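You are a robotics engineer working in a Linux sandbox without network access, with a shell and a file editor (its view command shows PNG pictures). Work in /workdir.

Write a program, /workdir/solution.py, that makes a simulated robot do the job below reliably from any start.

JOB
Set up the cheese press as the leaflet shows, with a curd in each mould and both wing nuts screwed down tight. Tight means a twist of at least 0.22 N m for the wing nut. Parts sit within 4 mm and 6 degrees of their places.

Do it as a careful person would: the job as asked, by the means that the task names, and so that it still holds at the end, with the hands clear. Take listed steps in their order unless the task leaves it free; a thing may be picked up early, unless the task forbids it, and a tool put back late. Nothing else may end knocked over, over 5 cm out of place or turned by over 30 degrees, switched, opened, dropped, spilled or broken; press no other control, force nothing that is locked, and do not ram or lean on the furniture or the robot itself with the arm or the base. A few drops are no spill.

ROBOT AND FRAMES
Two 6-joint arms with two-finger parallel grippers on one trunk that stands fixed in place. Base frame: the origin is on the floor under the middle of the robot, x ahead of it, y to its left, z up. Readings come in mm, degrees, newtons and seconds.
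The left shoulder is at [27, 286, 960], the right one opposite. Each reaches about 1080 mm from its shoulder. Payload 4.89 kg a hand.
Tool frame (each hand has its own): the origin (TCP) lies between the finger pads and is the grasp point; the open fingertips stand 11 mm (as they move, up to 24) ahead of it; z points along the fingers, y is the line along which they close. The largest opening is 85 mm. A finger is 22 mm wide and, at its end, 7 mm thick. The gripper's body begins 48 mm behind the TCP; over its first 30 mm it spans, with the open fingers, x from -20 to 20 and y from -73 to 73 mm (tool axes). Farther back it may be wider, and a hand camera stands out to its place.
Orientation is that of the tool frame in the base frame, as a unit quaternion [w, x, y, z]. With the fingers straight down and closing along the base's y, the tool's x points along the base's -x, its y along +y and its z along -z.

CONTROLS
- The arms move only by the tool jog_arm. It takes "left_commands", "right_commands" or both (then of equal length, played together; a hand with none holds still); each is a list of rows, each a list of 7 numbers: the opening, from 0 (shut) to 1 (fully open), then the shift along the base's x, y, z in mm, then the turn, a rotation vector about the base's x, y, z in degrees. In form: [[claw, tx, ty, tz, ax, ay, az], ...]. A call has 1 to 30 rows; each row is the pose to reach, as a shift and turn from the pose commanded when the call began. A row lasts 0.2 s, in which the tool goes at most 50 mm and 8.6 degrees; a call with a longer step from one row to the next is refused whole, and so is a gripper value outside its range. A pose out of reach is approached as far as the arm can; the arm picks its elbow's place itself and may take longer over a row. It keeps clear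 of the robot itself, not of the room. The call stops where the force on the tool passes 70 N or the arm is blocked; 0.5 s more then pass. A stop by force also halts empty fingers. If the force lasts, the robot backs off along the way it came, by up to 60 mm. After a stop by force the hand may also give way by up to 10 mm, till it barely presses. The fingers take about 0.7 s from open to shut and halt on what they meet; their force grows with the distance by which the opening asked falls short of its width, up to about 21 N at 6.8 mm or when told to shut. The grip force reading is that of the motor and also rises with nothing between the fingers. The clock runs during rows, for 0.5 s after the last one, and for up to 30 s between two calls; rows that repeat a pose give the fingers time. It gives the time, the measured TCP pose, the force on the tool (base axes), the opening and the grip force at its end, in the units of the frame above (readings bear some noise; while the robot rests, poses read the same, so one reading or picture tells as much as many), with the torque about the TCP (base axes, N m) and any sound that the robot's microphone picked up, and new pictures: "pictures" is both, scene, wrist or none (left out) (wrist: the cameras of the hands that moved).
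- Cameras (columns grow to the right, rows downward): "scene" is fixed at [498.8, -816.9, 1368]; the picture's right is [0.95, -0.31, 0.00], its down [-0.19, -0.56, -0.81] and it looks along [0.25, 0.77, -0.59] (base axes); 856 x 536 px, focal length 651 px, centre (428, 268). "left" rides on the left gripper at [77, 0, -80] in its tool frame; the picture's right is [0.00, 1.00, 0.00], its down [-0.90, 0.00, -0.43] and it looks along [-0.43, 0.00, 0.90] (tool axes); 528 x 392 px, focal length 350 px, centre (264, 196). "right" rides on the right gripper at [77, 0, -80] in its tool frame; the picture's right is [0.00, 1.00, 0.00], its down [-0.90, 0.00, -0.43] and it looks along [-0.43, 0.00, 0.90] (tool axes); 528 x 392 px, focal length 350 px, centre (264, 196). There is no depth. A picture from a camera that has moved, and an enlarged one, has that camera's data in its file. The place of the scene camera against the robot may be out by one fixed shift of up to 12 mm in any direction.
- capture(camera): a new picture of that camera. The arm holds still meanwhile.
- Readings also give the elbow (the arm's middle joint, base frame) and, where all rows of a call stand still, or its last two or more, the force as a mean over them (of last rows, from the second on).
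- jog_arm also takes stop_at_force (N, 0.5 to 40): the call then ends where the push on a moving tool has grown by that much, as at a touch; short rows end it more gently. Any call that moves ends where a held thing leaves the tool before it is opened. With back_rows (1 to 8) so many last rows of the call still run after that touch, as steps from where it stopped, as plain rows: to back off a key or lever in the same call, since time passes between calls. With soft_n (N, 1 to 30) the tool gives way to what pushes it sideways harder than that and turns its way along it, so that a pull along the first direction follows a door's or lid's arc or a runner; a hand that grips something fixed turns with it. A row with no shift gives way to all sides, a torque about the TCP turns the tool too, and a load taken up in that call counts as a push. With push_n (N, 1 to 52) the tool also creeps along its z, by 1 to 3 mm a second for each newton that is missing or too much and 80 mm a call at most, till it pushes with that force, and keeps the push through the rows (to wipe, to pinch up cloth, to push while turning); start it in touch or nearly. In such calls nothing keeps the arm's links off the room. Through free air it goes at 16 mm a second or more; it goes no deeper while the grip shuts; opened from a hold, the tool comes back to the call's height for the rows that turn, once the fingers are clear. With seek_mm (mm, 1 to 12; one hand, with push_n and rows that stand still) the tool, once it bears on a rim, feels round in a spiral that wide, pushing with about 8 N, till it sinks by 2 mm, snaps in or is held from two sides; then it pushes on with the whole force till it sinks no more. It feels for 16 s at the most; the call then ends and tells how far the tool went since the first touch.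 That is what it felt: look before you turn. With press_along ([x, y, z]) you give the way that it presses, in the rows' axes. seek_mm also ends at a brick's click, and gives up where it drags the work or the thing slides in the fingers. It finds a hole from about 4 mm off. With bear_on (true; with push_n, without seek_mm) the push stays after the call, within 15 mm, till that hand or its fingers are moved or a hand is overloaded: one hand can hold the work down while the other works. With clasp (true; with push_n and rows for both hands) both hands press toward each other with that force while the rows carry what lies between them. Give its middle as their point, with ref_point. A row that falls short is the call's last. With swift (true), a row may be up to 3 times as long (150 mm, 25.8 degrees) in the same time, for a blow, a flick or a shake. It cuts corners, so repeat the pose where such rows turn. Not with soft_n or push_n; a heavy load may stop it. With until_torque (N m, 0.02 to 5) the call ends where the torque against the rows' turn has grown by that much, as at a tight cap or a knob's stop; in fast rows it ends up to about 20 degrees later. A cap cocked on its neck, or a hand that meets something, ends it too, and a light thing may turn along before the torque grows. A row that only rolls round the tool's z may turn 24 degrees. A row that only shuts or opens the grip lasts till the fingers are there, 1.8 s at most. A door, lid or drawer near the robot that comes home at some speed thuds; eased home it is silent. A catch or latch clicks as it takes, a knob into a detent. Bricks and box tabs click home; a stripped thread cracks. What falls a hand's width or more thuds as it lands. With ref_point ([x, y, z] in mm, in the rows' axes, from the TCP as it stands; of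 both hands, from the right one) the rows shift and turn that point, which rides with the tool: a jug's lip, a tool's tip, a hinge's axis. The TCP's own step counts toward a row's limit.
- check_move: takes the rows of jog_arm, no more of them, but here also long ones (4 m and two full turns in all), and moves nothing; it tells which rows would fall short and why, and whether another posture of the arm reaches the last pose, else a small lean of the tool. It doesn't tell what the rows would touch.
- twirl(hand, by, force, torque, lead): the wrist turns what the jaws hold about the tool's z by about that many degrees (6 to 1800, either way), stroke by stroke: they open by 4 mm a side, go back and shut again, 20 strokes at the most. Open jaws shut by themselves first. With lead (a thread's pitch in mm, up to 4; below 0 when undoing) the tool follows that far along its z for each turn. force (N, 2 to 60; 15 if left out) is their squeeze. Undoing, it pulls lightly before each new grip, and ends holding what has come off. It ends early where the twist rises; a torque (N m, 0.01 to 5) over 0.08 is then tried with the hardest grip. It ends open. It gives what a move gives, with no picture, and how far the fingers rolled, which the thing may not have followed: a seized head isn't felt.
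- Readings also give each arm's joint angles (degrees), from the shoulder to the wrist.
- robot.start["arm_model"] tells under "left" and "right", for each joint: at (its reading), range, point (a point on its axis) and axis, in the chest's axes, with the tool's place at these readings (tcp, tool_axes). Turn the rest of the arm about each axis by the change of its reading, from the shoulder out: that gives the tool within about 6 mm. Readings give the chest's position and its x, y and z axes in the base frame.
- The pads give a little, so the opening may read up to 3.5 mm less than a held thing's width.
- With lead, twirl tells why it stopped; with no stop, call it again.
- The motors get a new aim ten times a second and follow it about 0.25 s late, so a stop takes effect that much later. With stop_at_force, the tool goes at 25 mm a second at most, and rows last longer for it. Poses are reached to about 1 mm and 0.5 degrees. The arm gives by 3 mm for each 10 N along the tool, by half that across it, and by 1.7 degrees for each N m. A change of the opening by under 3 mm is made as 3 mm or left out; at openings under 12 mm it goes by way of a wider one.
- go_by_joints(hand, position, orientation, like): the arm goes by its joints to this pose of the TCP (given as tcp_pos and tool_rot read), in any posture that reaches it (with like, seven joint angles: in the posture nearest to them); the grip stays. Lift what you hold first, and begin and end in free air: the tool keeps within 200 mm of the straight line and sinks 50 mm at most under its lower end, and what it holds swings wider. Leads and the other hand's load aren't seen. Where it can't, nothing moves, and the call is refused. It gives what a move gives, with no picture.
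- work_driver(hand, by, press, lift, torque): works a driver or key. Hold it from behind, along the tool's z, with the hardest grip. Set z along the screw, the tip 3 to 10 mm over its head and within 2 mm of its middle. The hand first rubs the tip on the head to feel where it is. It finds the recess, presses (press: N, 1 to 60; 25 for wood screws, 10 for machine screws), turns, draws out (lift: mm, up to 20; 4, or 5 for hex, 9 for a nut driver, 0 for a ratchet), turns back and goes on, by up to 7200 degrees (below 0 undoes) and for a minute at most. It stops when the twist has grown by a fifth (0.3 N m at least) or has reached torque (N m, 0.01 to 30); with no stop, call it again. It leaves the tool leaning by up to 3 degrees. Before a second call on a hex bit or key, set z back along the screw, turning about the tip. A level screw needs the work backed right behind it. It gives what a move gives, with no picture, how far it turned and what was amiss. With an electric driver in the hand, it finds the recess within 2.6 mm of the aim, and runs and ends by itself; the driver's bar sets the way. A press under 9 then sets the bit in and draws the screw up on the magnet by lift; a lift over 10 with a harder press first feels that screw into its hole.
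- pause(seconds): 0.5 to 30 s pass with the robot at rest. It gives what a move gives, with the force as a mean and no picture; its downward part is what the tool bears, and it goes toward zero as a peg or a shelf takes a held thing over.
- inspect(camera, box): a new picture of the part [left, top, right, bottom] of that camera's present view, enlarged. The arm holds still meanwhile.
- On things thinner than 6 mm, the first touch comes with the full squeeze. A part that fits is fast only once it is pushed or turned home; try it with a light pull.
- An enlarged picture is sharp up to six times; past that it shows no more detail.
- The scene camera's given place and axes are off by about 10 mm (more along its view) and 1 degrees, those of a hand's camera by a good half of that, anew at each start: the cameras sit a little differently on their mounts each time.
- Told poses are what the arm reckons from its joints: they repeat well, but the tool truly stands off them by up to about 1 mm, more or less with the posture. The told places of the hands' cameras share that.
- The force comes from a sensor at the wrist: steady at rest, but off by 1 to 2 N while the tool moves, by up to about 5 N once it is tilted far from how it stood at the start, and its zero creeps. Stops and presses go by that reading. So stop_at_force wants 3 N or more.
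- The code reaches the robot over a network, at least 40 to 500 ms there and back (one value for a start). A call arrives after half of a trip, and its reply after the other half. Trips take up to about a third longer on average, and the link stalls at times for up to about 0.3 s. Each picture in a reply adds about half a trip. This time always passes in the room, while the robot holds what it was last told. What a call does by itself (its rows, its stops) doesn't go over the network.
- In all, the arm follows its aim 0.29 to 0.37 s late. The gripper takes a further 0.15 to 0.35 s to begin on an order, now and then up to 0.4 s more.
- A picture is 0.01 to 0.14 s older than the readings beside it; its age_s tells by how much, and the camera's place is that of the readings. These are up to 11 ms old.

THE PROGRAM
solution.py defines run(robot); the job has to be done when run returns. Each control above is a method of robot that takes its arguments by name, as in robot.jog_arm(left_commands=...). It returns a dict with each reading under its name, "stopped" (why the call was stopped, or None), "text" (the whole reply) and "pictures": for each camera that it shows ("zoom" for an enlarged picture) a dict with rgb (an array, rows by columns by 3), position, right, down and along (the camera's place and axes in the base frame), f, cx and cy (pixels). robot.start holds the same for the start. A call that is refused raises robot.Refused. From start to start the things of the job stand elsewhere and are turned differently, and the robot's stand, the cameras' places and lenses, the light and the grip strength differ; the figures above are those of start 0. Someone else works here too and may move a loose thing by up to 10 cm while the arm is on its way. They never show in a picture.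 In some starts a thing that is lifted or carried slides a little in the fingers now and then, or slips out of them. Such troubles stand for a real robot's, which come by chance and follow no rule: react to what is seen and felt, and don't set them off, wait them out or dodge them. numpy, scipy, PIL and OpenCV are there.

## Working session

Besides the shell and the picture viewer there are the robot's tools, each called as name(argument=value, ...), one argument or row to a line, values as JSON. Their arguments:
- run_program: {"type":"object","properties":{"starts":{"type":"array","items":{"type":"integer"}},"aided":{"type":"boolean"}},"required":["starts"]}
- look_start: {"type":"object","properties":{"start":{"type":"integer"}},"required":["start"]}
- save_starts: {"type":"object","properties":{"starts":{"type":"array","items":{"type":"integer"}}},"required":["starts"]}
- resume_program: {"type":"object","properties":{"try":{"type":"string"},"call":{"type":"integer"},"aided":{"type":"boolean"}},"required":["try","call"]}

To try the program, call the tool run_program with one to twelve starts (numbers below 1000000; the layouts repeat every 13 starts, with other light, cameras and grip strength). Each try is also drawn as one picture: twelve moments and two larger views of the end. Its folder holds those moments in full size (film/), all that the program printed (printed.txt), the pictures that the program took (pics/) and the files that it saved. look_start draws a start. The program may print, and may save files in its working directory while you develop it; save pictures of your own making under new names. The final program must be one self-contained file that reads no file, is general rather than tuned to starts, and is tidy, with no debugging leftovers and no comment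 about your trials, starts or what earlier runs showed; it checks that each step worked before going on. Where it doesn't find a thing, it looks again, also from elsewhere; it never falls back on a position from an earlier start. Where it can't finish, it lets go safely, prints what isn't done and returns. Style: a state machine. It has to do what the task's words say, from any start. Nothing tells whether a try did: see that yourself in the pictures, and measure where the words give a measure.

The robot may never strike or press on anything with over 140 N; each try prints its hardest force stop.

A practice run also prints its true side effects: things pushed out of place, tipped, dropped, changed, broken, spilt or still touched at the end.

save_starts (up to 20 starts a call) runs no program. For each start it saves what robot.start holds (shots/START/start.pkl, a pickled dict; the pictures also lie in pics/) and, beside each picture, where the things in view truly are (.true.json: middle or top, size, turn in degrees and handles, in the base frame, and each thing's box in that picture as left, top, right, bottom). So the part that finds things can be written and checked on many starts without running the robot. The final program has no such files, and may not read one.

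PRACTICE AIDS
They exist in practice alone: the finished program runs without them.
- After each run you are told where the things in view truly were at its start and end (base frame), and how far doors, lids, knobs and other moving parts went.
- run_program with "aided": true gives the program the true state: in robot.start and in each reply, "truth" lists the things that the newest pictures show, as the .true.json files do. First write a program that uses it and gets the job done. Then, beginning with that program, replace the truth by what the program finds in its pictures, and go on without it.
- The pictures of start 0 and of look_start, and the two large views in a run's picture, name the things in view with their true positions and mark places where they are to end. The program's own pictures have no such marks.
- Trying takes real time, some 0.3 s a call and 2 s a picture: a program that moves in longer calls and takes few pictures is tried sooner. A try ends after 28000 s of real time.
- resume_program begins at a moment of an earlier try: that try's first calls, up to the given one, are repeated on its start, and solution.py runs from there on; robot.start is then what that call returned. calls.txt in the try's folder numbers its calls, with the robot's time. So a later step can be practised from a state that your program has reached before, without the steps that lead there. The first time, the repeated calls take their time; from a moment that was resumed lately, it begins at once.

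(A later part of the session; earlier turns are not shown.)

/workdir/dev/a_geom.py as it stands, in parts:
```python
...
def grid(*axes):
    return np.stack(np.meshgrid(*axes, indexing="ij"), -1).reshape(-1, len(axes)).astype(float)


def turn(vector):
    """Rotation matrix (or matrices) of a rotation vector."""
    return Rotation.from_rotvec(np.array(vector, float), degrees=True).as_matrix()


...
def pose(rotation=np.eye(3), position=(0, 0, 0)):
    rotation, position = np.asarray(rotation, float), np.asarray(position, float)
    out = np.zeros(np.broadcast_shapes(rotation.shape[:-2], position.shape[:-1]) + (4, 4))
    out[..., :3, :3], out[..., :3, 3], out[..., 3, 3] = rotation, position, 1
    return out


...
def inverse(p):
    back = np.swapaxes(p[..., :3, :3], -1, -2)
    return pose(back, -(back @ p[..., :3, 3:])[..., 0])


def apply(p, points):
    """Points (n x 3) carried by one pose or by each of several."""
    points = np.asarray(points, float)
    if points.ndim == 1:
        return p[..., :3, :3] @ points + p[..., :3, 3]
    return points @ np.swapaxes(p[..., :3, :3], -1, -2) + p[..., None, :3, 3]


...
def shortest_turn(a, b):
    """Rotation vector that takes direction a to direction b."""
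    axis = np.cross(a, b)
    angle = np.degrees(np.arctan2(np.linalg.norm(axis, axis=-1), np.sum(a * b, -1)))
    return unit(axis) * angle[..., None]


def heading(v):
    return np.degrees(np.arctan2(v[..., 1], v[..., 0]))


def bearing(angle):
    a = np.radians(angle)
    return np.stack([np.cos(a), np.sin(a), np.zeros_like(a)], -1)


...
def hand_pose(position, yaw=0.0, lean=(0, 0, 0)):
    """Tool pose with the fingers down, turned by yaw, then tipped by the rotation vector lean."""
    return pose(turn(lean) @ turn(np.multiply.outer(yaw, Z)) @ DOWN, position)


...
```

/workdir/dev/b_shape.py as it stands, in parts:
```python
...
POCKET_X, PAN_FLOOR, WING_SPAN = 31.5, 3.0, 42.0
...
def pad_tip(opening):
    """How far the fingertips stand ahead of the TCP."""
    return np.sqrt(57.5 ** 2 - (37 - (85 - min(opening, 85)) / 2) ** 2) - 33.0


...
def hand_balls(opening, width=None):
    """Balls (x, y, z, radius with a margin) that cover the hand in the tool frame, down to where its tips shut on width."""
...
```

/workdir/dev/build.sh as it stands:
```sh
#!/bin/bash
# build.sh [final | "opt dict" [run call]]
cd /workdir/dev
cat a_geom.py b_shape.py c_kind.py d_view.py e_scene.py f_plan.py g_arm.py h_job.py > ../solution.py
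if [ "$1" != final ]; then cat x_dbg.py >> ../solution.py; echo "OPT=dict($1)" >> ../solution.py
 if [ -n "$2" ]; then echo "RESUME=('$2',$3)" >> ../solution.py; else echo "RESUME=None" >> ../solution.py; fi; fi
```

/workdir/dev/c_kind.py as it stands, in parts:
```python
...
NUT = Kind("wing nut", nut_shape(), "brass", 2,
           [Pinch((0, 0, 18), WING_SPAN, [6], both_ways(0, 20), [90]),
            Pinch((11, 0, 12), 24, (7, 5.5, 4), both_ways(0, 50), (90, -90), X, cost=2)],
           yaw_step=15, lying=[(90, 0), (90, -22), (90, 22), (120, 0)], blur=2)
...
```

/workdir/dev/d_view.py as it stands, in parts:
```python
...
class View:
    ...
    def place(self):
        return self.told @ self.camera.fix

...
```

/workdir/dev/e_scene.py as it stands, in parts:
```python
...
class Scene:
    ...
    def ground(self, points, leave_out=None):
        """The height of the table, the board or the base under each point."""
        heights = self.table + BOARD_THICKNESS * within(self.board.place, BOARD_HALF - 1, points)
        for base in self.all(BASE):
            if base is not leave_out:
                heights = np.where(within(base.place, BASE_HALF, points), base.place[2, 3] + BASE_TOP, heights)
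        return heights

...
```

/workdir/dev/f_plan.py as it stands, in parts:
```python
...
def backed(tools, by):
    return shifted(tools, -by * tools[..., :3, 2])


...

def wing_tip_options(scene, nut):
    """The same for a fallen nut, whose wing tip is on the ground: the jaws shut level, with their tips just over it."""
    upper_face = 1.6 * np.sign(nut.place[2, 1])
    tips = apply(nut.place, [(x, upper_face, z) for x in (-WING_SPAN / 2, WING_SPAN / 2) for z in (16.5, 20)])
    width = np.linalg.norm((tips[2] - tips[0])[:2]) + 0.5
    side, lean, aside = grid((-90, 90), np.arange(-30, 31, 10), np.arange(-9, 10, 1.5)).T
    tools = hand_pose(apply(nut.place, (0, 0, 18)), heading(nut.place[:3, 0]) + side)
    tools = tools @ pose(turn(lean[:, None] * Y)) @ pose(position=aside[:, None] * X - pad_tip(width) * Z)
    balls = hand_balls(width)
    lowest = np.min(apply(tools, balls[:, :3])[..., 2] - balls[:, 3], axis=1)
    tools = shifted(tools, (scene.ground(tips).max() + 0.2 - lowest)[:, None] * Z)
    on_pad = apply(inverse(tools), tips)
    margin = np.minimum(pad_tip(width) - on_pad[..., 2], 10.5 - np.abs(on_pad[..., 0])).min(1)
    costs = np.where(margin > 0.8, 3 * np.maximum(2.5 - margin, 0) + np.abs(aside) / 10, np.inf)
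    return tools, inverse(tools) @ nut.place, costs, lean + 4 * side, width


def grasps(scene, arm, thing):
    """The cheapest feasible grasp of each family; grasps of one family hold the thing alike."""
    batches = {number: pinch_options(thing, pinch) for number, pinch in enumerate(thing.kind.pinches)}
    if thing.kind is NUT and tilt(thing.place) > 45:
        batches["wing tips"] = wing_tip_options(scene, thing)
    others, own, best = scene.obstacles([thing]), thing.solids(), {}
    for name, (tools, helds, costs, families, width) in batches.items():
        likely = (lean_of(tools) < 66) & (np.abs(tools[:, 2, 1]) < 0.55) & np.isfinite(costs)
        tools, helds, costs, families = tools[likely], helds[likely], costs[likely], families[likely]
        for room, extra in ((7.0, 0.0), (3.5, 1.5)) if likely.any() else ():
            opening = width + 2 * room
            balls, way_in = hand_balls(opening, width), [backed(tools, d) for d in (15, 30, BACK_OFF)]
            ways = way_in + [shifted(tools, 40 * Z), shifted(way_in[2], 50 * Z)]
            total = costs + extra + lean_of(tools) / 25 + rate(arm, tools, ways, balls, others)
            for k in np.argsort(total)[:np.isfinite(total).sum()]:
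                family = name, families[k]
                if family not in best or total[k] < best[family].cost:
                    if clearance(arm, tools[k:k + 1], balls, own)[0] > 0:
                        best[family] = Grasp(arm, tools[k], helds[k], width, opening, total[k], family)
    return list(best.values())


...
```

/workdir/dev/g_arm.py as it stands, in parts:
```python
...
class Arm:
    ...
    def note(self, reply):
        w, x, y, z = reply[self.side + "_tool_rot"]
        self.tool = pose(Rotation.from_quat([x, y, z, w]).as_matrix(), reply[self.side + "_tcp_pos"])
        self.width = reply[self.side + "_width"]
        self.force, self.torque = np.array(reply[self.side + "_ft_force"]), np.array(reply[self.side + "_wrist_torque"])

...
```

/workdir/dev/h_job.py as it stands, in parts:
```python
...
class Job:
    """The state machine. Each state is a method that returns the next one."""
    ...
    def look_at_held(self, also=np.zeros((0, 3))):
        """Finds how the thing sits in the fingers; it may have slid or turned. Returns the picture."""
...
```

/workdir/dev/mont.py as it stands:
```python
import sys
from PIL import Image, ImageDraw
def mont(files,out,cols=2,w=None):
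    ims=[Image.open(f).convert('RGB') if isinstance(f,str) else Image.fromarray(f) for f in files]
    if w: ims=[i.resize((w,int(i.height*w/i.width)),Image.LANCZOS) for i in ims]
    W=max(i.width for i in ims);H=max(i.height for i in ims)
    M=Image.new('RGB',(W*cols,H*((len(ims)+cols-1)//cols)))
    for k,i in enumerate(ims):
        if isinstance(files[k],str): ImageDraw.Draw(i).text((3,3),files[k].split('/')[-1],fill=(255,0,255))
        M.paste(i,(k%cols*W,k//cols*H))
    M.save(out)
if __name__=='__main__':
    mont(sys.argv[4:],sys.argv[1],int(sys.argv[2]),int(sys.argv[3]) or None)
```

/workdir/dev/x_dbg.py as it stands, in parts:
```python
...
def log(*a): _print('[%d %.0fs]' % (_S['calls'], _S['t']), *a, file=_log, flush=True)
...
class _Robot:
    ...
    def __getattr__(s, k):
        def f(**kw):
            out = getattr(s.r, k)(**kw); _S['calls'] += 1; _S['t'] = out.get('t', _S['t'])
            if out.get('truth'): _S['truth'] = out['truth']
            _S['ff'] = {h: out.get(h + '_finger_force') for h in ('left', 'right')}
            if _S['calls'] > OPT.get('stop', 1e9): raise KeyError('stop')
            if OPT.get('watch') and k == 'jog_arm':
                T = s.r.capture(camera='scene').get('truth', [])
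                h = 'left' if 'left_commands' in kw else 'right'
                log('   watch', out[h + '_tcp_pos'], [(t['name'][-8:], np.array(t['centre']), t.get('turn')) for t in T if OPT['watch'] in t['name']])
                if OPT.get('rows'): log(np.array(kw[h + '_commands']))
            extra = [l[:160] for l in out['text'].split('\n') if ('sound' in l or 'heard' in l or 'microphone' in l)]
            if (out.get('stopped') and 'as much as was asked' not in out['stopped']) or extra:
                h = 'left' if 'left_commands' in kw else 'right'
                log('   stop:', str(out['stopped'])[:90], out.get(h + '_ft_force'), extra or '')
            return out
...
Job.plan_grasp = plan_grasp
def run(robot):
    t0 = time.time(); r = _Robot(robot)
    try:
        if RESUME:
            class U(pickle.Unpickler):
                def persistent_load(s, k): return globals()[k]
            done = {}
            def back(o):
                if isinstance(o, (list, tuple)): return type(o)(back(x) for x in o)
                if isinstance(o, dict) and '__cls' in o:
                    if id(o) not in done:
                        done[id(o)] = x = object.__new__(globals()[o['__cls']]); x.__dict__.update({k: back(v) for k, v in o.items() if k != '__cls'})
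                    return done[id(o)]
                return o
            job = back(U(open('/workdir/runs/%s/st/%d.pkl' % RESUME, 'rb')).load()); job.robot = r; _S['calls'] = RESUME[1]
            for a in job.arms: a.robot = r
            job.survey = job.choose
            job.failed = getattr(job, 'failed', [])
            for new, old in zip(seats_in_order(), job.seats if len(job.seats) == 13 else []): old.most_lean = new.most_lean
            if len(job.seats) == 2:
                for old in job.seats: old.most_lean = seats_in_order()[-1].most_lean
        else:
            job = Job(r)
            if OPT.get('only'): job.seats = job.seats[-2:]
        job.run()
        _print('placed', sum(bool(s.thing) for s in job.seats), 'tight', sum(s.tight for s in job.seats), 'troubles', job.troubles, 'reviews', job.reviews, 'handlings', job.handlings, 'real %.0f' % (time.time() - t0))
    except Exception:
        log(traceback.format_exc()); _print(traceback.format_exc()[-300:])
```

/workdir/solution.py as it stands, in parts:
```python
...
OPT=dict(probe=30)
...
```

```bash
cd /workdir/runs/013_start0 && python3 ../../dev/mont.py /tmp/m.png 3 420 ov/005.jpg ov/006.jpg ov/007.jpg ov/008.jpg ov/009.jpg ov/018.jpg ov/019.jpg ov/022.jpg ov/017.jpg; cd ../../dev; cat e_scene.py
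```

```text
# ---------------------------------------------------------------- finding things

LEAST_SCORE = 0.42
NO_SHIFT = np.zeros((1, 3))
CLOSE_REACHES = (3.0, 2.0, 1.3, 0.8, 0.6)


def colour_vote(views, colour, points):
    """The share of the pictures that show the colour at each point, and how many show the point at all."""
    votes, seen = np.zeros((2, len(points)))
    for view in views:
        pixels = np.resize(view.project(points)[0], (len(points) // 500 + 1, 500, 2))
        free = sample(view.free(), pixels).ravel()[:len(points)]
        votes += free * sample(view.tint(colour), pixels).ravel()[:len(points)]
        seen += free
    return votes / np.maximum(seen, 1), seen


def rough_board(views, height):
    """The pose of the largest blue patch on a level at that height, its x along its length, or None."""
    xs, ys = np.arange(350.0, 1300, 4), np.arange(-750.0, 750, 4)
    blue = colour_vote(views, "blue", grid(xs, ys, [height]))[0].reshape(len(xs), len(ys)) > 0.5
    labels, count = ndimage.label(ndimage.binary_closing(ndimage.binary_opening(blue), iterations=12))
    if not count:
        return None
    rows, columns = np.nonzero(labels == 1 + np.argmax(np.bincount(labels.ravel())[1:]))
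    middle, size, angle = cv2.minAreaRect(np.float32(np.c_[xs[rows], ys[columns]]))
    if max(size) < BOARD_HALF[0]:
        return None
    return flat_pose(*middle, height - BOARD_THICKNESS, wrap(angle + 90 * (size[1] > size[0]) + 90, 180) - 90)


def best_match(shape, places, shifts, views, blur):
    """Of all shifts of all places, the pose at which the shape's edges match the pictures best."""
    scores = []
    for place in places:
        edges, seen = sum(view.edge_match(shape, place, shifts, blur) for view in views)
        scores.append(edges / (seen + 0.1))
    row, column = np.unravel_index(np.argmax(scores), np.shape(scores))
    return shifted(places[row], shifts[column])


def fits_in_hand(kind, view, held, width):
    """Two fits of a thing between the fingers: as it was taken, and as it may have slid or turned."""
    tool = view.tool
    forward = unit(np.cross(tool[:3, 1], -Z))
    axes = np.array([forward, tool[:3, 1], np.cross(forward, tool[:3, 1])]).T
    expected, pinch = tool @ held, apply(tool, (0, 0, pad_tip(width) - 7))
    places = [turned_about(expected, pitch * tool[:3, 1], pinch) for pitch in np.arange(-24, 25, 8)]
    guess = best_match(kind.shape, places, grid(np.arange(-9, 10, 1.5), [0], np.arange(-6, 19, 1.5)) @ axes.T, [view], 1.2)
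    loose = 5 if kind is NUT else 1.2
    return (fit(kind.shape, expected, [view], (0.4, 0.7, 1.5, loose, 2 * loose, loose), CLOSE_REACHES[1:], (), axes),
            fit(kind.shape, guess, [view], (2, 0.7, 4, loose, 6, loose), CLOSE_REACHES[1:], (), axes))


def within(place, half, points):
    """Whether points lie over the rectangle of these half sizes round a level pose."""
    x, y = points[..., 0] - place[0, 3], points[..., 1] - place[1, 3]
    return (np.abs(x * place[0, 0] + y * place[1, 0]) < half[0]) & (np.abs(x * place[0, 1] + y * place[1, 1]) < half[1])


class Scene:
    """The board, the leaflet and the loose things, as far as they are known. The board's y points away."""

    def __init__(self, board):
        self.board, self.things = Thing(BOARD, board), []

    @property
    def table(self):
        return self.board.place[2, 3]

    def all(self, kind):
        return [thing for thing in self.things if thing.kind is kind]

    def solids(self, leave_out=()):
        return [solid for thing in self.things if thing not in leave_out for solid in thing.solids()]

    def obstacles(self, leave_out=()):
        """All that a hand has to keep clear of."""
        table = block((-2000, 2000), (-2000, 2000), (-500, 0))
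        slab = block(BOARD_HALF[0] * np.array([-1, 1]), BOARD_HALF[1] * np.array([-1, 1]), (0, BOARD_THICKNESS))
        return [table.moved(self.board.place), slab.moved(self.board.place)] + self.board.solids() + self.solids(leave_out)

    def ground(self, points, leave_out=None):
        """The height of the table, the board or the base under each point."""
        heights = self.table + BOARD_THICKNESS * within(self.board.place, BOARD_HALF - 1, points)
        for base in self.all(BASE):
            if base is not leave_out:
                heights = np.where(within(base.place, BASE_HALF, points), base.place[2, 3] + BASE_TOP, heights)
        return heights

    def gap(self, kind, place, shifts=NO_SHIFT, leave_out=None):
        """How far a thing hovers over the ground, for each shift."""
        points = apply(place, kind.surface)
        points = points[points[:, 2] < points[:, 2].min() + BOARD_THICKNESS + 1]
        points = np.vstack([points[::1 + len(points) // 40], points[np.argmin(points[:, 2])]]) + shifts[:, None]
        return np.min(points[..., 2] - self.ground(points, leave_out), axis=1)

    def level(self, thing, most=3.0):
        """A thing that is tipped by less than most is taken to stand level on the ground."""
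        place = thing.place
        if 0.01 < tilt(place) < most:
            foot = apply(place, thing.kind.hull)
            place = turned_about(place, shortest_turn(place[:3, 2], Z), foot[np.argmin(foot[:, 2])])
            thing.place = shifted(place, (self.ground(place[:3, 3], thing) - place[2, 3]) * Z) if most > 3 else place

    def set_top_outward(self, thing):
        """Of a lying thing whose ends look alike, the top is the end away from the board that it tipped off."""
        if thing.kind.reversible and tilt(thing.place) > 60:
            across, axis = (apply(inverse(self.board.place), p)[:2] for p in (thing.middle, thing.middle + thing.place[:3, 2]))
            if np.max(np.abs(axis) - BOARD_HALF) < np.max(np.abs(across) - BOARD_HALF):
                thing.place = turned_about(thing.place, 180 * thing.place[:3, 0], thing.middle)

    def tiles(self, kind, views, size, margin):
        """The middles of those squares, up to margin beyond the board, where the pictures show the thing's colour."""
        xs, ys = (np.arange(-half, half, size) for half in BOARD_HALF + margin)
        inner = (np.arange(8) + 0.5) * size / 8
        points = apply(self.board.place, (grid(xs, ys, [0])[:, None] + grid(inner, inner, [0])).reshape(-1, 3))
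        points[:, 2] = self.ground(points) + min(kind.middle[2], BASE_TOP)
        votes, seen = colour_vote(views, kind.colour, points)
        tinted = (votes > 0.45) & (seen > 1.5)
        for thing in self.things:
            tinted &= ~thing.covers(points)
        return points.reshape(-1, 64, 3).mean(1)[tinted.reshape(-1, 64).any(1)]

    def guesses(self, kind, views, middle, size):
        """Scores and poses of the likeliest ways in which the thing may rest in one square."""
        pixels = [view.project(middle)[0] for view in views]
        order = np.argsort([np.linalg.norm((p - v.centre) / v.size) for p, v in zip(pixels, views)])
        views = [views[k] for k in order if sample(views[k].free(), [[pixels[k]]]) > 0.5][:4]
        inner = ((np.arange(12) + 0.5) / 12 - 0.5) * size
        level = grid(inner, inner, [0]) @ self.board.place[:3, :3].T
        on_board = apply(inverse(self.board.place), middle)[:2]
        at_edge = np.abs(np.abs(on_board) - BOARD_HALF) < kind.radius + size / 2
        out = []
        for rotation in kind.rests((np.sign(on_board)[:, None] * self.board.place[:3, :2].T)[at_edge]) if views else ():
            place = pose(rotation, middle - rotation @ kind.middle)
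            shifts = level - np.outer(self.gap(kind, place, level) - RAIL_HEIGHT * kind.bar, Z)
            place, shifts = shifted(place, shifts.mean(0)), shifts - shifts.mean(0)
            tint, seen = sum(view.colour_match(kind.shape, kind.colour, place, shifts) for view in views)
            tint /= seen + 2
            likely = tint > 0.4
            if likely.any():
                edges, seen = sum(view.edge_match(kind.shape, place, shifts[likely], kind.blur) for view in views)
                scores = tint[likely] * edges / np.maximum(seen + 0.3, 1.5)
                out.append((scores.max(), shifted(place, shifts[likely][np.argmax(scores)])))
        return sorted(out, key=lambda guess: -guess[0])[:4]

    def refine(self, kind, guess, views, reaches, slack, leave_out=(), axes=np.eye(3)):
        """The thing fitted from a guess, scored by how much of its outline and its colour the pictures show."""
        middle = apply(guess, kind.middle)
        views = [view for view in views if view.inside(view.project(middle)[0], -view.size[0] / 5)]
        blockers = self.solids(leave_out)
        result = fit(kind.shape, guess, views, slack, reaches, blockers, axes)
        tint, seen = sum((view.colour_match(kind.shape, kind.colour, result.place, NO_SHIFT, blockers)[:, 0]
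                          for view in views), np.zeros(2))
        sight = min(1.0, result.count / (0.3 * len(kind.shape.points)))
        support = result.support * min(1.0, result.count / 25)
        return Thing(kind, result.place, result.support * sight * np.sqrt(tint / (seen + 1)), support)

    def refit(self, thing, views, slack=None, spread=12.0):
        """A known thing fitted anew, from where it was and from the best match up to spread away."""
        kind, steps = thing.kind, np.linspace(-spread, spread, 17)
        if slack is None:
            slack = (6, 6, 0.7, 0.1, 0.1, 8) if tilt(thing.place) < 1 else (6, 6, 2, 5, 5, 8)
        turns = [] if kind.round else np.arange(-4, 5) * kind.yaw_step * (0.6 if kind is NUT else spread / 50)
        places = [thing.place @ pose(turn(angle * Z)) for angle in turns] or [thing.place]
        guess = best_match(kind.shape, places, grid(steps, steps, [0]), views, min(kind.blur, spread / 4 + 0.5))
        old, new = (self.refine(kind, place, views, CLOSE_REACHES, slack, [thing]) for place in (thing.place, guess))
        return new if new.score > 1.04 * old.score else old

    def measure(self, thing, views, slack=None, spread=12.0):
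        """Corrects the place of a known thing. Returns whether the pictures show it."""
        seen = self.refit(thing, views, slack, spread)
        if seen.score > LEAST_SCORE:
            thing.place = seen.place
        return seen.score > LEAST_SCORE

    def is_free(self, thing):
        """Whether the thing is clear of all others that are known."""
        inside = apply(thing.place, thing.kind.middle + 0.7 * (thing.kind.hull - thing.kind.middle))
        return all(np.mean(other.encloses(inside)) < 0.15 for other in self.things if other is not thing)

    def search(self, kind, views, wanted, margin):
        """Adds up to so many things of a kind that the pictures show and that are not yet known."""
        size = 20 * kind.blur
        tiles = self.tiles(kind, views, size, margin)
        guesses = sorted((g for tile in tiles for g in self.guesses(kind, views, tile, size)), key=lambda g: -g[0])
        tried, fits = [], []
        for score, place in guesses:
            guess = Thing(kind, place)
            if sum(np.linalg.norm(guess.middle - other) < 15 for other in tried) < 4 and self.is_free(guess):
                tried.append(guess.middle)
                level = tilt(place) < 1
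                fits.append(self.refine(kind, place, views, kind.blur * np.array([1.6, 1.2, 0.8, 0.6, 0.4]),
                                        (10, 10, 6, 0.1, 0.1, 15) if level else (10, 10, 4, 6, 6, 15)))
                fits[-1].score *= 1.0 if level else 0.95
                if len(fits) >= 4 + 4 * wanted:
                    break
        found = []
        for thing in sorted(fits, key=lambda t: -t.score):
            if len(found) < wanted and thing.score > LEAST_SCORE and self.is_free(thing):
                found.append(thing)
                self.things.append(thing)
        return found

    def settle(self, views):
        """Finds the base, and with it the cameras' mounts, the table's height, the board and the leaflet."""
        found = self.search(BASE, views, 1, 0)
        if not found:
            return False
        adjust(views, found, (5, 4, 3, 2, 1.5, 1))
        place = shifted(self.board.place, (found[0].place[2, 3] - BOARD_THICKNESS - self.table) * Z)
        self.board.place = fit(BOARD.shape, place, views, (20, 20, 0.01, 0.01, 0.01, 5), (12, 8, 5, 3, 2), self.solids()).place
        behind = self.board.place @ pose(position=(0, BOARD_HALF[1] + 140, 0))
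        shifts = grid(np.arange(-250, 251, 8), np.arange(-60, 150, 6), [0]) @ behind[:3, :3].T
        edges, seen = sum(view.edge_match(LEAFLET.shape, behind, shifts, LEAFLET.blur) for view in views)
        tint, skin = sum(view.colour_match(LEAFLET.shape, LEAFLET.colour, behind, shifts) for view in views)
        guess = shifted(behind, shifts[np.argmax(edges / (seen + 0.3) * tint / (skin + 2))])
        self.things.append(self.refine(LEAFLET, guess, views, (10, 8, 6, 4, 2), (20, 20, 0.01, 0.01, 0.01, 5)))
        return True
```

View /tmp/m.png

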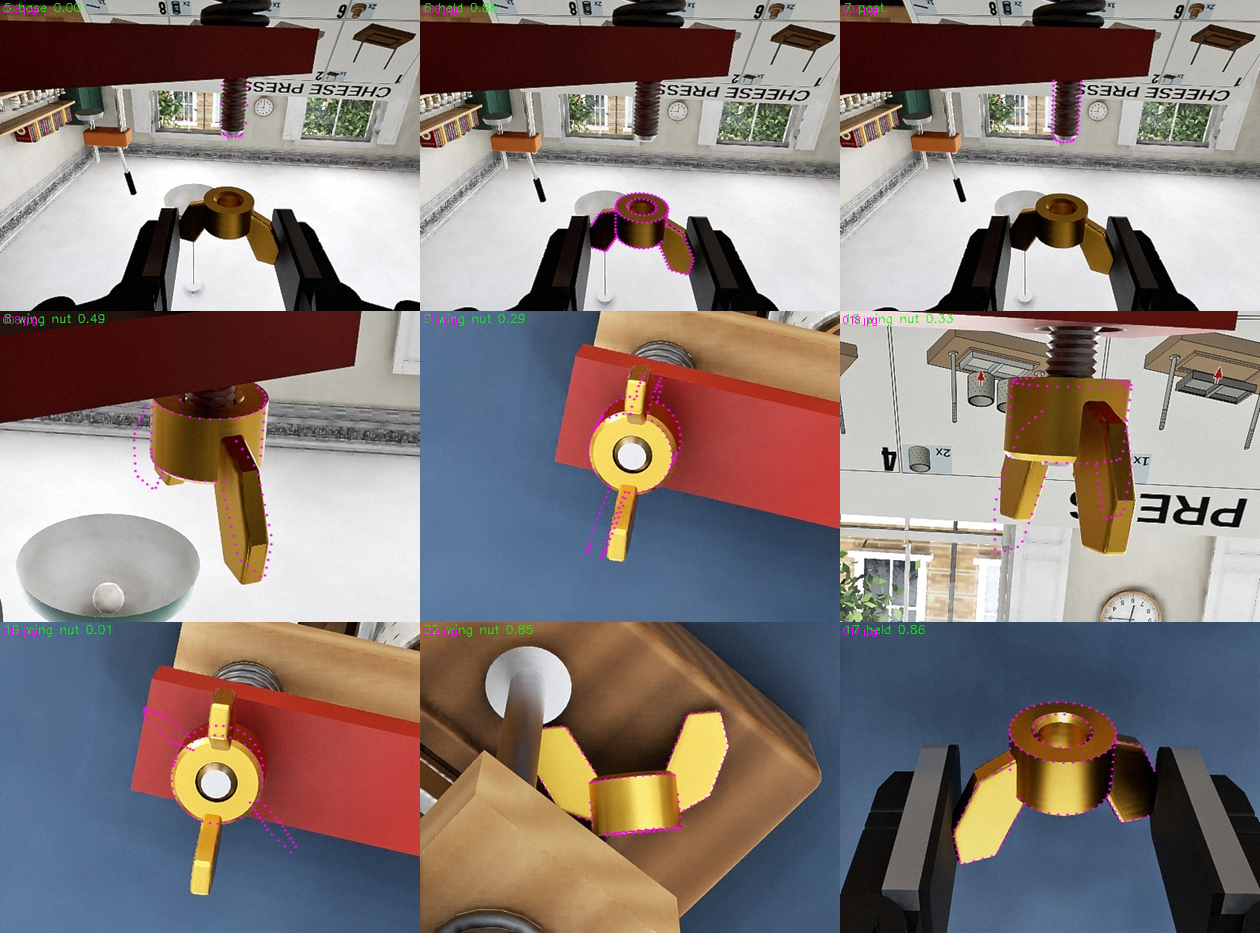

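```bash
cd /workdir/dev && python3 - <<'E'
s=open('e_scene.py').read()
old="""        turns = [] if kind.round else np.arange(-4, 5) * kind.yaw_step * (0.6 if kind is NUT else spread / 50)
        places = [thing.place @ pose(turn(angle * Z)) for angle in turns] or [thing.place]
"""
new="""        turns = [0] if kind.round else np.arange(-90, 90, 9) if kind is NUT else np.arange(-4, 5) * kind.yaw_step * spread / 50
        places = [thing.place @ pose(turn(angle * Z)) for angle in turns]
"""
assert old in s
open('e_scene.py','w').write(s.replace(old,new))
E
./build.sh "probe=30" 012_start0 244; cat a_geom.py | sed -n 95,156p
```

```text
    """Tool pose with the fingers down, turned by yaw, then tipped by the rotation vector lean."""
    return pose(turn(lean) @ turn(np.multiply.outer(yaw, Z)) @ DOWN, position)


class Kinematics:
    """Closed-form inverse kinematics of one arm, elbow up and wrist forward."""

    def __init__(self, start, side):
        model = start["arm_model"][side]
        axes = np.array(start["chest axes"])
        points = np.array(model["point"]) @ axes + start["chest position"]
        tcp = np.array(model["tcp"]) @ axes + start["chest position"]
        across = np.array(model["axis"][1]) @ axes
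        forward = unit(np.array(model["axis"][5]) @ axes)
        in_plane = lambda v: np.linalg.norm(v - (v @ across) * across)
        self.root = points[0]
        self.upper, self.fore = in_plane(points[3] - points[1]), in_plane(points[4] - points[3])
        self.offset = (points[5] - self.root) @ across
        self.wrist = abs((points[6] - points[5]) @ forward)
        self.hand = np.linalg.norm(tcp - points[5] - ((tcp - points[5]) @ forward) * forward)

    def solve(self, tools):
        """Reach to spare (mm, below 0 where it fails), wrist roll, and points along the arm."""
        along = tools[..., :3, 2]
        wrist = tools[..., :3, 3] - self.hand * along - self.root
        radius = np.maximum(np.hypot(wrist[..., 0], wrist[..., 1]), abs(self.offset) + 1)
        out = bearing(heading(wrist) - np.degrees(np.arcsin(self.offset / radius)))
        across = np.cross(Z, out)
        pivot = unit(np.cross(along, across))
        bend = wrist - self.wrist * pivot
        knuckle = bend - self.offset * across
        span = np.linalg.norm(knuckle, axis=-1)
        roll = np.degrees(np.arctan2(np.sum(tools[..., :3, 1] * pivot, -1), -np.sum(tools[..., :3, 0] * pivot, -1)))
        spare = np.minimum(self.upper + self.fore - span, span - 250)
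        spare = np.minimum(spare, 300 * (0.88 - np.abs(np.sum(along * across, -1))))
        spare = np.minimum(spare, 3 * (165 - np.abs(roll)))
        line = unit(knuckle)
        near = np.clip((span ** 2 + self.upper ** 2 - self.fore ** 2) / (2 * span), 0, self.upper)[..., None]
        elbow = near * line + np.sqrt(self.upper ** 2 - near ** 2) * np.cross(line, across)
        links = [wrist, (wrist + bend) / 2, bend, (bend + knuckle) / 2, knuckle,
                 0.75 * knuckle + 0.25 * elbow, 0.5 * knuckle + 0.5 * elbow]
        return spare, roll, np.stack(links, -2) + self.root

    def spare(self, tools):
        return self.solve(tools)[0]

    def lean_and_yaw(self, tool):
        """The arguments of hand_pose for a tool pose, the yaw unwrapped as the wrist has to turn."""
        lean = shortest_turn(-Z, tool[:3, 2])
        yaw = heading(-(turn(-lean) @ tool[:3, 0]))
        roll = self.solve(tool)[1]
        straight = heading(tool[:3, 3] - self.root) - roll
        return lean, straight + wrap(yaw - straight)

    def between(self, a, b, step=40.0, angle=7.5):
        """Poses from a (left out) to b, the wrist turning the way that its range allows."""
        (lean_a, yaw_a), (lean_b, yaw_b) = self.lean_and_yaw(a), self.lean_and_yaw(b)
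        swing = np.hypot(1.1 * np.linalg.norm(lean_b - lean_a), abs(yaw_b - yaw_a) + 0.35 * np.linalg.norm(lean_b - lean_a))
        count = int(np.ceil(max(np.linalg.norm(b[:3, 3] - a[:3, 3]) / step, swing / angle, 1)))
        s = np.arange(1, count + 1)[:, None] / count
        return hand_pose(a[:3, 3] + s * (b[:3, 3] - a[:3, 3]), yaw_a + s[:, 0] * (yaw_b - yaw_a),
                         lean_a + s * (lean_b - lean_a))
```

resume_program(
  try="012_start0",
  call=244,
  aided=true,
)

```text
start 0: the program ran to its end; ended at 883 s after 169 calls; force stops 0; side effects: none; picture: runs/014_start0/film.png
truly, at the start (base frame, mm): cheese press base middle [823.0, -83.0, 839.0], turned -164.0 degrees; whey pan middle [896.0, 125.0, 750.0], turned -88.0 degrees; cheese mould middle [696.0, 168.0, 771.0], turned 144.0 degrees; fresh curd middle [703.0, 61.0, 766.0], turned 173.0 degrees; press follower middle [780.0, 248.0, 761.0], turned 16.0 degrees; press spring middle [702.0, -288.0, 757.0], turned 72.0 degrees; cheese mould middle [806.0, 131.0, 771.0], turned 131.0 degrees; fresh curd middle [710.0, 252.0, 766.0], turned 100.0 degrees; press follower middle [906.0, 273.0, 761.0], turned 161.0 degrees; press spring middle [950.0, -280.0, 757.0], turned 129.0 degrees; wooden press bar middle [826.0, -352.0, 758.0], turned -88.0 degrees; red top bar middle [906.0, -349.0, 757.0], turned -88.0 degrees; wing nut middle [690.0, -407.0, 751.0], turned 97.0 degrees; wing nut middle [753.0, -380.0, 751.0], turned -142.0 degrees; blue work board middle [798.0, -98.0, 740.0], turned -88.0 degrees
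truly, at the end (base frame, mm): cheese press base middle [756.0, -105.0, 839.0], turned 59.0 degrees; whey pan middle [755.0, -105.0, 778.0], turned -121.0 degrees; cheese mould middle [772.0, -78.0, 803.0], turned 68.0 degrees; press follower middle [739.0, -132.0, 841.0], turned 60.0 degrees; press spring middle [803.0, -29.0, 889.0], turned -91.0 degrees; cheese mould middle [739.0, -133.0, 803.0], turned 101.0 degrees; press follower middle [772.0, -79.0, 841.0], turned 55.0 degrees; press spring middle [711.0, -181.0, 889.0], turned 69.0 degrees; wooden press bar middle [757.0, -105.0, 867.0], turned -121.0 degrees; red top bar middle [757.0, -105.0, 910.0], turned 59.0 degrees; wing nut middle [802.0, -28.0, 952.0], turned 60.0 degrees; wing nut middle [802.0, -28.0, 935.0], turned 10.0 degrees
placed 11 tight 0 troubles 3 reviews 3 handlings 15 real 346
```

```bash
cd /workdir/runs/014_start0 && cut -c1-200 log.txt | sed -n 12,80p
```

```text
[259 553s] FIT_IN wing nut [ 754.8 -379.   775. ]
[260 553s]    fit#5 base 0.00/0.00 moved [0. 0. 0.] 0.0 tilt 0.0 z -0.1 ERR [-0.1 -0.1 -0.7] tilt 0
[261 553s]    held#6 wing nut 0.84 [-0.2 -0.  -0. ] [-0.5  0.3  0.7] | 0.84 [-0.5  0.   0.4] [-0.6  0.2  0.6] ERR [ 0.5 -0.2 -1. ] tilt 0
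[261 553s]    post#7 0.72 32 [ 0.1 -0.3 -0. ] [0.9 0.3]
[263 556s]    stop: stopped in row 3 (right hand): the held thing left the tool; the commanded pose is now the [-3.0, -0.6, -0.4] 
[263 556s]    feel left 17.7 [-3.  -0.6 -0.4]
[264 558s]    stop: None [-3.2, -1.1, -1.4] ['heard: thud']
[264 558s]    fingers 54 54.1 N 0.1 Tz 0.30 [-3.2 -1.1 -1.4]
[265 559s] CHECK_FITTED wing nut [800.2 -28.6 935.2]
[266 559s]    fit#8 wing nut 0.00/0.42 moved [-0.6 -0.9  0.2] 0.0 tilt 0.0 z 182.0 ERR [-87.4  73.6 184.4] tilt 90
[270 570s]    fit#9 wing nut 0.00/0.17 moved [-0.4  1.9 -3. ] 2.9 tilt 2.8 z 178.8 ERR [-87.2  76.3 181.1] tilt 90
[270 570s] ** The wing nut is not where it was.
[270 570s] REVIEW wing nut [800.2 -28.6 935.2]
[302 632s]    search base 1 [('0.55', [755.0, -106.0, 838.0], 0)]
[302 632s]    fit#10 base 0.80/0.81 moved [-0.2  0.  -0. ] 0.0 tilt 0.1 z -0.2 ERR [-0.3 -0.  -0.7] tilt 0
[302 632s]    fit#11 base 0.81/0.81 moved [-0. -0.  0.] 0.0 tilt 0.1 z -0.2 ERR [-0.3 -0.1 -0.8] tilt 0
[302 632s]    search wing nut 2 [('0.79', [689.0, -403.0, 750.0], 90), ('0.67', [886.0, -103.0, 750.0], 91)]
[302 632s] LOCATE wing nut [ 886.4 -103.   750.4]
[306 651s]    fit#12 wing nut 0.83/0.84 moved [ 0.3 -0.1 -0.5] 0.9 tilt 89.8 z 8.4 ERR [-0.3 -0.1 -1.1] tilt 90
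[306 651s] TAKE wing nut [ 886.7 -103.1  749.9]
[306 651s]    grasp right lean 0 cost 2.7 [ 882.  -107.   765.1] 40.1 54.1 wing tips
[308 656s]    fit#13 wing nut 0.79/0.82 moved [ 0.2 -0.   0.3] 1.0 tilt 90.7 z 8.9 ERR [-0.  -0.1 -0.8] tilt 90
[308 656s]    fit#14 wing nut 0.82/0.82 moved [ 0.  -0.   0.1] 0.6 tilt 90.4 z 8.6 ERR [-0.2 -0.1 -1. ] tilt 90
[309 660s]    feel left None [-0.9 -0.5 -0.4]
[310 662s]    feel left 2.4 [-0.2 -0.8  0.3]
[312 665s]    fingers 0 40.8 N 21.2 Tz 0.00 [-0.6 -0.4 -0.6]
[313 667s] CARRY wing nut [ 886.8 -103.1  750. ]
[314 667s]    held#15 wing nut 0.75 [-0.1 -0.1 -1.4] [0.1 0.4 0.1] | 0.74 [-0.1 -0.1 -1.4] [ 0.   0.3 -0. ] ERR [-0.3  0.  -0.8] tilt 90
[316 676s] FIT_IN wing nut [ 886.7 -103.   775.2]
[317 676s]    fit#16 base 0.00/0.00 moved [0. 0. 0.] 0.0 tilt 0.1 z -0.2 ERR [-0.3 -0.1 -0.8] tilt 0
[318 676s]    held#17 wing nut 0.82 [-0.9 -0.1 -0.1] [-0.9  1.   0.2] | 0.75 [-2.   0.2  1.5] [-1.7  1.1  0.2] ERR [ 1.3 -0.4 -0.2] tilt 0
[318 676s]    post#18 0.72 33 [ 0.  -0.3  0. ] [1.  0.3]
[320 681s]    stop: stopped in row 9 (right hand): the held thing left the tool; the commanded pose is now the [-2.6, -0.5, -0.3] 
[320 681s]    feel left -0.1 [-2.6 -0.5 -0.3]
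[321 682s]    fingers 54 54.1 N 0.1 Tz 0.42 [-3.4 -1.7 -1.7]
[322 684s] CHECK_FITTED wing nut [799.9 -28.6 935.1]
[323 684s]    fit#19 wing nut 0.69/0.85 moved [ 4.1 -0.1 -0.3] 52.9 tilt 0.1 z 181.5 ERR [ 2.  -0.7 -0.2] tilt 0
[327 694s]    fit#20 wing nut 0.25/0.79 moved [ 2.1  0.5 -2.1] 51.3 tilt 1.7 z 179.7 ERR [ 0.1 -0.  -1.9] tilt 0
[327 694s] ** The wing nut is not where it was.
[327 694s] REVIEW wing nut [799.9 -28.6 935.1]
[359 757s]    search base 1 [('0.54', [756.0, -105.0, 838.0], 0)]
[359 757s]    fit#21 base 0.80/0.81 moved [1.  0.8 0. ] 0.7 tilt 0.1 z -0.2 ERR [-0.3 -0.3 -0.7] tilt 0
[359 757s]    fit#22 base 0.81/0.81 moved [-0. -0.  0.] 0.0 tilt 0.1 z -0.2 ERR [-0.3 -0.3 -0.7] tilt 0
[359 757s]    search wing nut 2 [('0.79', [689.0, -403.0, 750.0], 89)]
[359 757s] LOCATE wing nut [ 689.2 -403.3  750. ]
[363 775s]    fit#23 wing nut 0.85/0.87 moved [0.1 0.1 0.2] 1.5 tilt 90.0 z 8.7 ERR [ 0.3 -0.3 -0.8] tilt 90
[363 775s] TAKE wing nut [ 689.3 -403.3  750.2]
[363 775s]    grasp right lean 0 cost 1.8 [ 695.4 -402.5  765.1] 40.1 54.1 wing tips
[365 779s]    fit#24 wing nut 0.80/0.82 moved [-0.2 -0.   0.4] 0.7 tilt 90.6 z 9.2 ERR [ 0.1 -0.3 -0.4] tilt 90
[365 779s]    fit#25 wing nut 0.84/0.85 moved [-0.  -0.   0.1] 0.4 tilt 90.4 z 8.9 ERR [ 0.3 -0.3 -0.7] tilt 90
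[366 783s]    feel left None [-1.  -0.2 -0.4]
[367 785s]    feel left 3.0 [-0.9 -0.3  0.4]
[369 788s]    fingers 0 40.8 N 20.9 Tz 0.00 [-0.6  0.4  0.3]
[370 790s] CARRY wing nut [ 689.3 -403.3  750.3]
[371 790s]    held#26 wing nut 0.84 [ 0.1 -0.  -0.2] [ 0.   0.7 -0. ] | 0.85 [ 0.4 -0.1 -0.7] [0.2 0.7 0.1] ERR [ 0.  -0.1 -1.3] tilt 90
[373 799s] FIT_IN wing nut [ 689.  -403.1  774.7]
[374 799s]    fit#27 base 0.00/0.00 moved [0. 0. 0.] 0.0 tilt 0.1 z -0.2 ERR [-0.3 -0.3 -0.7] tilt 0
[375 799s]    held#28 wing nut 0.84 [-0.1 -0.1 -0. ] [-0.4  1.   0.1] | 0.83 [-0.3 -0.1  0.3] [-0.6  1.   0.1] ERR [ 0.4 -0.3 -0.3] tilt 1
[375 799s]    post#29 0.48 32 [ 0.   0.4 -0. ] [0.8 0.4]
[375 799s] ** Trouble: the press is not where it was
[375 799s] RECOVER wing nut [802.4 -28.3 972.7]
[376 801s] SET_ASIDE wing nut [802.4 -28.3 972.7]
[376 801s] ** Trouble: no place to put the wing nut
[376 801s] RECOVER wing nut [802.4 -28.3 972.7]
[377 802s] SET_ASIDE wing nut [802.4 -28.3 972.7]
[377 802s] ** Trouble: no place to put the wing nut
[377 802s] RECOVER wing nut [802.4 -28.3 972.7]
[378 805s]    feel left 175.8 [-3.  -1.6 -1.2]
[379 806s]    fingers 54 54.1 N 0.0 Tz 0.38 [-3.7 -1.4 -0.8]
```

```bash
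cd /workdir/dev && python3 - <<'E'
s=open('f_plan.py').read()
old=s[s.index("def wing_tip_options"):s.index("def grasps(")]
new='''def wing_tip_options(scene, nut):
    """The same for a fallen nut, whose wing tip may be on the ground: the fingertips shut just over that."""
    upper_face = 1.6 * np.sign(nut.place[2, 1])
    tips = apply(nut.place, [(x, upper_face, z) for x in (-WING_SPAN / 2, WING_SPAN / 2) for z in (16.5, 20)])
    span, middle = nut.place[:3, 0], apply(nut.place, (0, 0, 18))
    askew = OPT.get('askew', 0.5) * shortest_turn(span * (1, 1, 0), span)
    width = (tips[2] - tips[0]) @ turn(askew) @ bearing(heading(span)) + 0.5
    side, lean, aside = grid((-90, 90), np.arange(-30, 31, 10), np.arange(-9, 10, 1.5)).T
    tools = hand_pose(middle, heading(span) + side, askew)
    tools = tools @ pose(turn(lean[:, None] * Y)) @ pose(position=aside[:, None] * X - pad_tip(width) * Z)
    balls = hand_balls(width)
    lowest = np.min(apply(tools, balls[:, :3])[..., 2] - balls[:, 3], axis=1)
    tools = backed(tools, (lowest - scene.ground(tips).max() - 0.2) / tools[:, 2, 2])
    on_pad = apply(inverse(tools), tips)
    margin = np.minimum(pad_tip(width) - on_pad[..., 2], 10.5 - np.abs(on_pad[..., 0])).min(1)
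    costs = np.where(margin > 0, 3 * np.maximum(2.5 - margin, 0) + np.abs(aside) / 10, np.inf)
    log('margin', margin.max(), width)
    return tools, inverse(tools) @ nut.place, costs, lean + 4 * side, width


'''
open('f_plan.py','w').write(s.replace(old,new))
s=open('x_dbg.py').read()
s=s.replace("out.get(h + '_ft_force'), extra or '')","out.get(h + '_ft_force'), 'w', out.get(h + '_width'), extra or '')")
s=s.replace("def run(robot):\n    t0","""_carry = Job.carry
def carry(self):
    if OPT.get('hold'):
        for k in range(OPT['hold']):
            self.arm.note(self.robot.pause(seconds=10)); log('   hold', self.arm.width, _S['ff']); self.look_at_held()
    return _carry(self)
Job.carry = carry
def run(robot):
    t0""")
open('x_dbg.py','w').write(s)
E
sed -n 1,60p a_geom.py | grep -n "def shortest_turn" -A8; grep -n "def shortest_turn" -A8 a_geom.py; ./build.sh "askew=0,hold=5,stop=272" 012_start0 244
```

```text
65:def shortest_turn(a, b):
66-    """Rotation vector that takes direction a to direction b."""
67-    axis = np.cross(a, b)
68-    angle = np.degrees(np.arctan2(np.linalg.norm(axis, axis=-1), np.sum(a * b, -1)))
69-    return unit(axis) * angle[..., None]
70-
71-
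72-def heading(v):
73-    return np.degrees(np.arctan2(v[..., 1], v[..., 0]))
```

resume_program(
  try="012_start0",
  call=244,
  aided=true,
)

```text
start 0: the program ran to its end; ended at 524 s after 4 calls; force stops 0; side effects: none; picture: runs/015_start0/film.png
truly, at the start (base frame, mm): cheese press base middle [823.0, -83.0, 839.0], turned -164.0 degrees; whey pan middle [896.0, 125.0, 750.0], turned -88.0 degrees; cheese mould middle [696.0, 168.0, 771.0], turned 144.0 degrees; fresh curd middle [703.0, 61.0, 766.0], turned 173.0 degrees; press follower middle [780.0, 248.0, 761.0], turned 16.0 degrees; press spring middle [702.0, -288.0, 757.0], turned 72.0 degrees; cheese mould middle [806.0, 131.0, 771.0], turned 131.0 degrees; fresh curd middle [710.0, 252.0, 766.0], turned 100.0 degrees; press follower middle [906.0, 273.0, 761.0], turned 161.0 degrees; press spring middle [950.0, -280.0, 757.0], turned 129.0 degrees; wooden press bar middle [826.0, -352.0, 758.0], turned -88.0 degrees; red top bar middle [906.0, -349.0, 757.0], turned -88.0 degrees; wing nut middle [690.0, -407.0, 751.0], turned 97.0 degrees; wing nut middle [753.0, -380.0, 751.0], turned -142.0 degrees; blue work board middle [798.0, -98.0, 740.0], turned -88.0 degrees
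truly, at the end (base frame, mm): cheese press base middle [755.0, -106.0, 839.0], turned 60.0 degrees; whey pan middle [754.0, -106.0, 778.0], turned -120.0 degrees; cheese mould middle [770.0, -79.0, 803.0], turned 69.0 degrees; press follower middle [738.0, -133.0, 841.0], turned 60.0 degrees; cheese mould middle [738.0, -134.0, 803.0], turned 101.0 degrees; press spring middle [711.0, -183.0, 889.0], turned 69.0 degrees; wooden press bar middle [756.0, -106.0, 867.0], turned -120.0 degrees; red top bar middle [755.0, -106.0, 910.0], turned 60.0 degrees; wing nut middle [689.0, -403.0, 751.0], turned 97.0 degrees; wing nut middle [756.0, -378.0, 751.0], turned -142.0 degrees; blue work board middle [798.0, -98.0, 740.0], turned -88.0 degrees
 backed(tools, (lowest - scene.ground(tips).max() - 0.2) / tools[:, 2, 2])
  File "solution.py", line 1111, in backed
    return shifted(tools, -by * tools[..., :3, 2])
                          ~~~~^~~~~~~~~~~~~~~~~~~
ValueError: operands could not be broadcast together with shapes (182,) (182,3)
```

```bash
cd /workdir/runs/015_start0 && cut -c1-200 log.txt | head -40
```

```text
[244 0s] LOCATE wing nut [ 752.8 -380.2  750.7]
[248 524s]    fit#1 wing nut 0.84/0.85 moved [ 2.8  2.1 -0.9] 19.9 tilt 90.2 z 8.5 ERR [-0.4 -0.1 -1.1] tilt 90
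[248 524s] TAKE wing nut [ 755.6 -378.1  749.9]
[248 524s] Traceback (most recent call last):
  File "solution.py", line 2107, in run
    job.run()
    ~~~~~~~^^
  File "solution.py", line 1465, in run
    state = state()
  File "solution.py", line 2069, in g
    return f(self, *a)
  File "solution.py", line 1696, in take
    thing, grasp = self.thing, self.plan_grasp()
                               ~~~~~~~~~~~~~~~^^
  File "solution.py", line 2074, in plan_grasp
    g = _pg(self); log('   grasp', g.arm.side, 'lean %.0f cost %.1f' % (lean_of(g.tool), g.cost), g.tool[:3, 3], '%.1f %.1f' % (g.width, g.opening), g.family[0]); return g
  File "solution.py", line 1678, in plan_grasp
    options = [grasp for arm in self.arms for grasp in grasps(self.scene, arm, self.thing)]
                                                       ~~~~~~^^^^^^^^^^^^^^^^^^^^^^^^^^^^^
  File "solution.py", line 1190, in grasps
    batches["wing tips"] = wing_tip_options(scene, thing)
                           ~~~~~~~~~~~~~~~~^^^^^^^^^^^^^^
  File "solution.py", line 1178, in wing_tip_options
    tools = backed(tools, (lowest - scene.ground(tips).max() - 0.2) / tools[:, 2, 2])
  File "solution.py", line 1111, in backed
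    return shifted(tools, -by * tools[..., :3, 2])
                          ~~~~^~~~~~~~~~~~~~~~~~~
ValueError: operands could not be broadcast together with shapes (182,) (182,3) 
```

```bash
cd /workdir/dev && sed -i 's|tools = backed(tools, (lowest - scene.ground(tips).max() - 0.2) / tools\[:, 2, 2\])|tools = backed(tools, (lowest - scene.ground(tips).max() - 0.2)[:, None] / tools[:, 2, 2:3])|' f_plan.py && ./build.sh "askew=0,hold=5,stop=276" 012_start0 244
```

```text
(no output)
```

resume_program(
  try="012_start0",
  call=244,
  aided=true,
)

```text
start 0: the program ran to its end; ended at 599 s after 33 calls; force stops 0; side effects: none; picture: runs/016_start0/film.png
truly, at the start (base frame, mm): cheese press base middle [823.0, -83.0, 839.0], turned -164.0 degrees; whey pan middle [896.0, 125.0, 750.0], turned -88.0 degrees; cheese mould middle [696.0, 168.0, 771.0], turned 144.0 degrees; fresh curd middle [703.0, 61.0, 766.0], turned 173.0 degrees; press follower middle [780.0, 248.0, 761.0], turned 16.0 degrees; press spring middle [702.0, -288.0, 757.0], turned 72.0 degrees; cheese mould middle [806.0, 131.0, 771.0], turned 131.0 degrees; fresh curd middle [710.0, 252.0, 766.0], turned 100.0 degrees; press follower middle [906.0, 273.0, 761.0], turned 161.0 degrees; press spring middle [950.0, -280.0, 757.0], turned 129.0 degrees; wooden press bar middle [826.0, -352.0, 758.0], turned -88.0 degrees; red top bar middle [906.0, -349.0, 757.0], turned -88.0 degrees; wing nut middle [690.0, -407.0, 751.0], turned 97.0 degrees; wing nut middle [753.0, -380.0, 751.0], turned -142.0 degrees; blue work board middle [798.0, -98.0, 740.0], turned -88.0 degrees
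truly, at the end (base frame, mm): cheese press base middle [755.0, -106.0, 839.0], turned 60.0 degrees; whey pan middle [754.0, -106.0, 778.0], turned -120.0 degrees; cheese mould middle [770.0, -79.0, 803.0], turned 69.0 degrees; press follower middle [738.0, -133.0, 841.0], turned 60.0 degrees; press spring middle [801.0, -29.0, 889.0], turned -90.0 degrees; cheese mould middle [738.0, -134.0, 803.0], turned 101.0 degrees; press follower middle [770.0, -79.0, 841.0], turned 56.0 degrees; press spring middle [711.0, -183.0, 889.0], turned 69.0 degrees; wooden press bar middle [756.0, -106.0, 867.0], turned -120.0 degrees; red top bar middle [755.0, -106.0, 910.0], turned 60.0 degrees; wing nut middle [689.0, -403.0, 751.0], turned 97.0 degrees; wing nut middle [767.0, -387.0, 754.0], turned -155.0 degrees
ine 1367, in play
    reply = self.robot.jog_arm(**{self.side + "_commands": rows.round(3).tolist()}, **options)
  File "solution.py", line 1998, in f
    if _S['calls'] > OPT.get('stop', 1e9): raise KeyError('stop')
                                           ^^^^^^^^^^^^^^^^^^^^^^
KeyError: 'stop'
```

```bash
cd /workdir/runs/016_start0 && cut -c1-200 log.txt | grep -v '^  ' | head -40
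```

```text
[244 0s] LOCATE wing nut [ 752.8 -380.2  750.7]
[248 524s]    fit#1 wing nut 0.83/0.84 moved [ 2.7  2.  -0.7] 20.0 tilt 90.3 z 8.7 ERR [-0.5 -0.2 -1. ] tilt 90
[248 524s] TAKE wing nut [ 755.5 -378.2  750. ]
[248 524s] margin 2.0775977317724568 40.1054434165725
[248 524s] margin 2.0775977317724568 40.1054434165725
[248 524s]    grasp right lean 0 cost 2.2 [ 751.7 -373.4  765.1] 40.1 54.1 wing tips
[251 533s]    fit#2 wing nut 0.79/0.84 moved [ 0.1 -0.2  0.3] 0.5 tilt 90.8 z 9.0 ERR [-0.4 -0.4 -0.7] tilt 90
[251 533s]    fit#3 wing nut 0.83/0.84 moved [-0.  -0.  -0.1] 0.2 tilt 90.4 z 8.6 ERR [-0.5 -0.2 -1. ] tilt 90
[252 537s]    feel left None [-0.7 -0.5 -0.6]
[253 539s]    feel left 3.0 [ 0.1 -0.1  0.1]
[255 542s]    fingers 0 40.3 N 20.9 Tz -0.01 [-0.1 -0.7  0.1]
[257 554s]    hold 40.3 {'left': 0.1, 'right': 21.2}
[258 554s]    held#4 wing nut 0.88 [-0.1  0.  -1. ] [-0.5  0.4  0.1] | 0.88 [ 0.   0.  -1.2] [-0.6  0.3  0.1] ERR [ 0.5 -0.7  0.1] tilt 90
[259 565s]    hold 10.9 {'left': 0.1, 'right': 21.0}
[259 565s] ** Trouble: the wing nut has left the fingers
[259 565s] RECOVER wing nut [ 755.5 -378.7  775.1]
[260 566s]    fingers 54 54.3 N 0.1 Tz 0.00 [-0.2 -0.6 -1.1]
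[261 568s] REVIEW wing nut [ 755.5 -378.9  775.4]
[277 599s] Traceback (most recent call last):
KeyError: 'stop'
```

```bash
cd /workdir/dev && ./build.sh "askew=0.6,hold=6,stop=282" 012_start0 244
```

```text
(no output)
```

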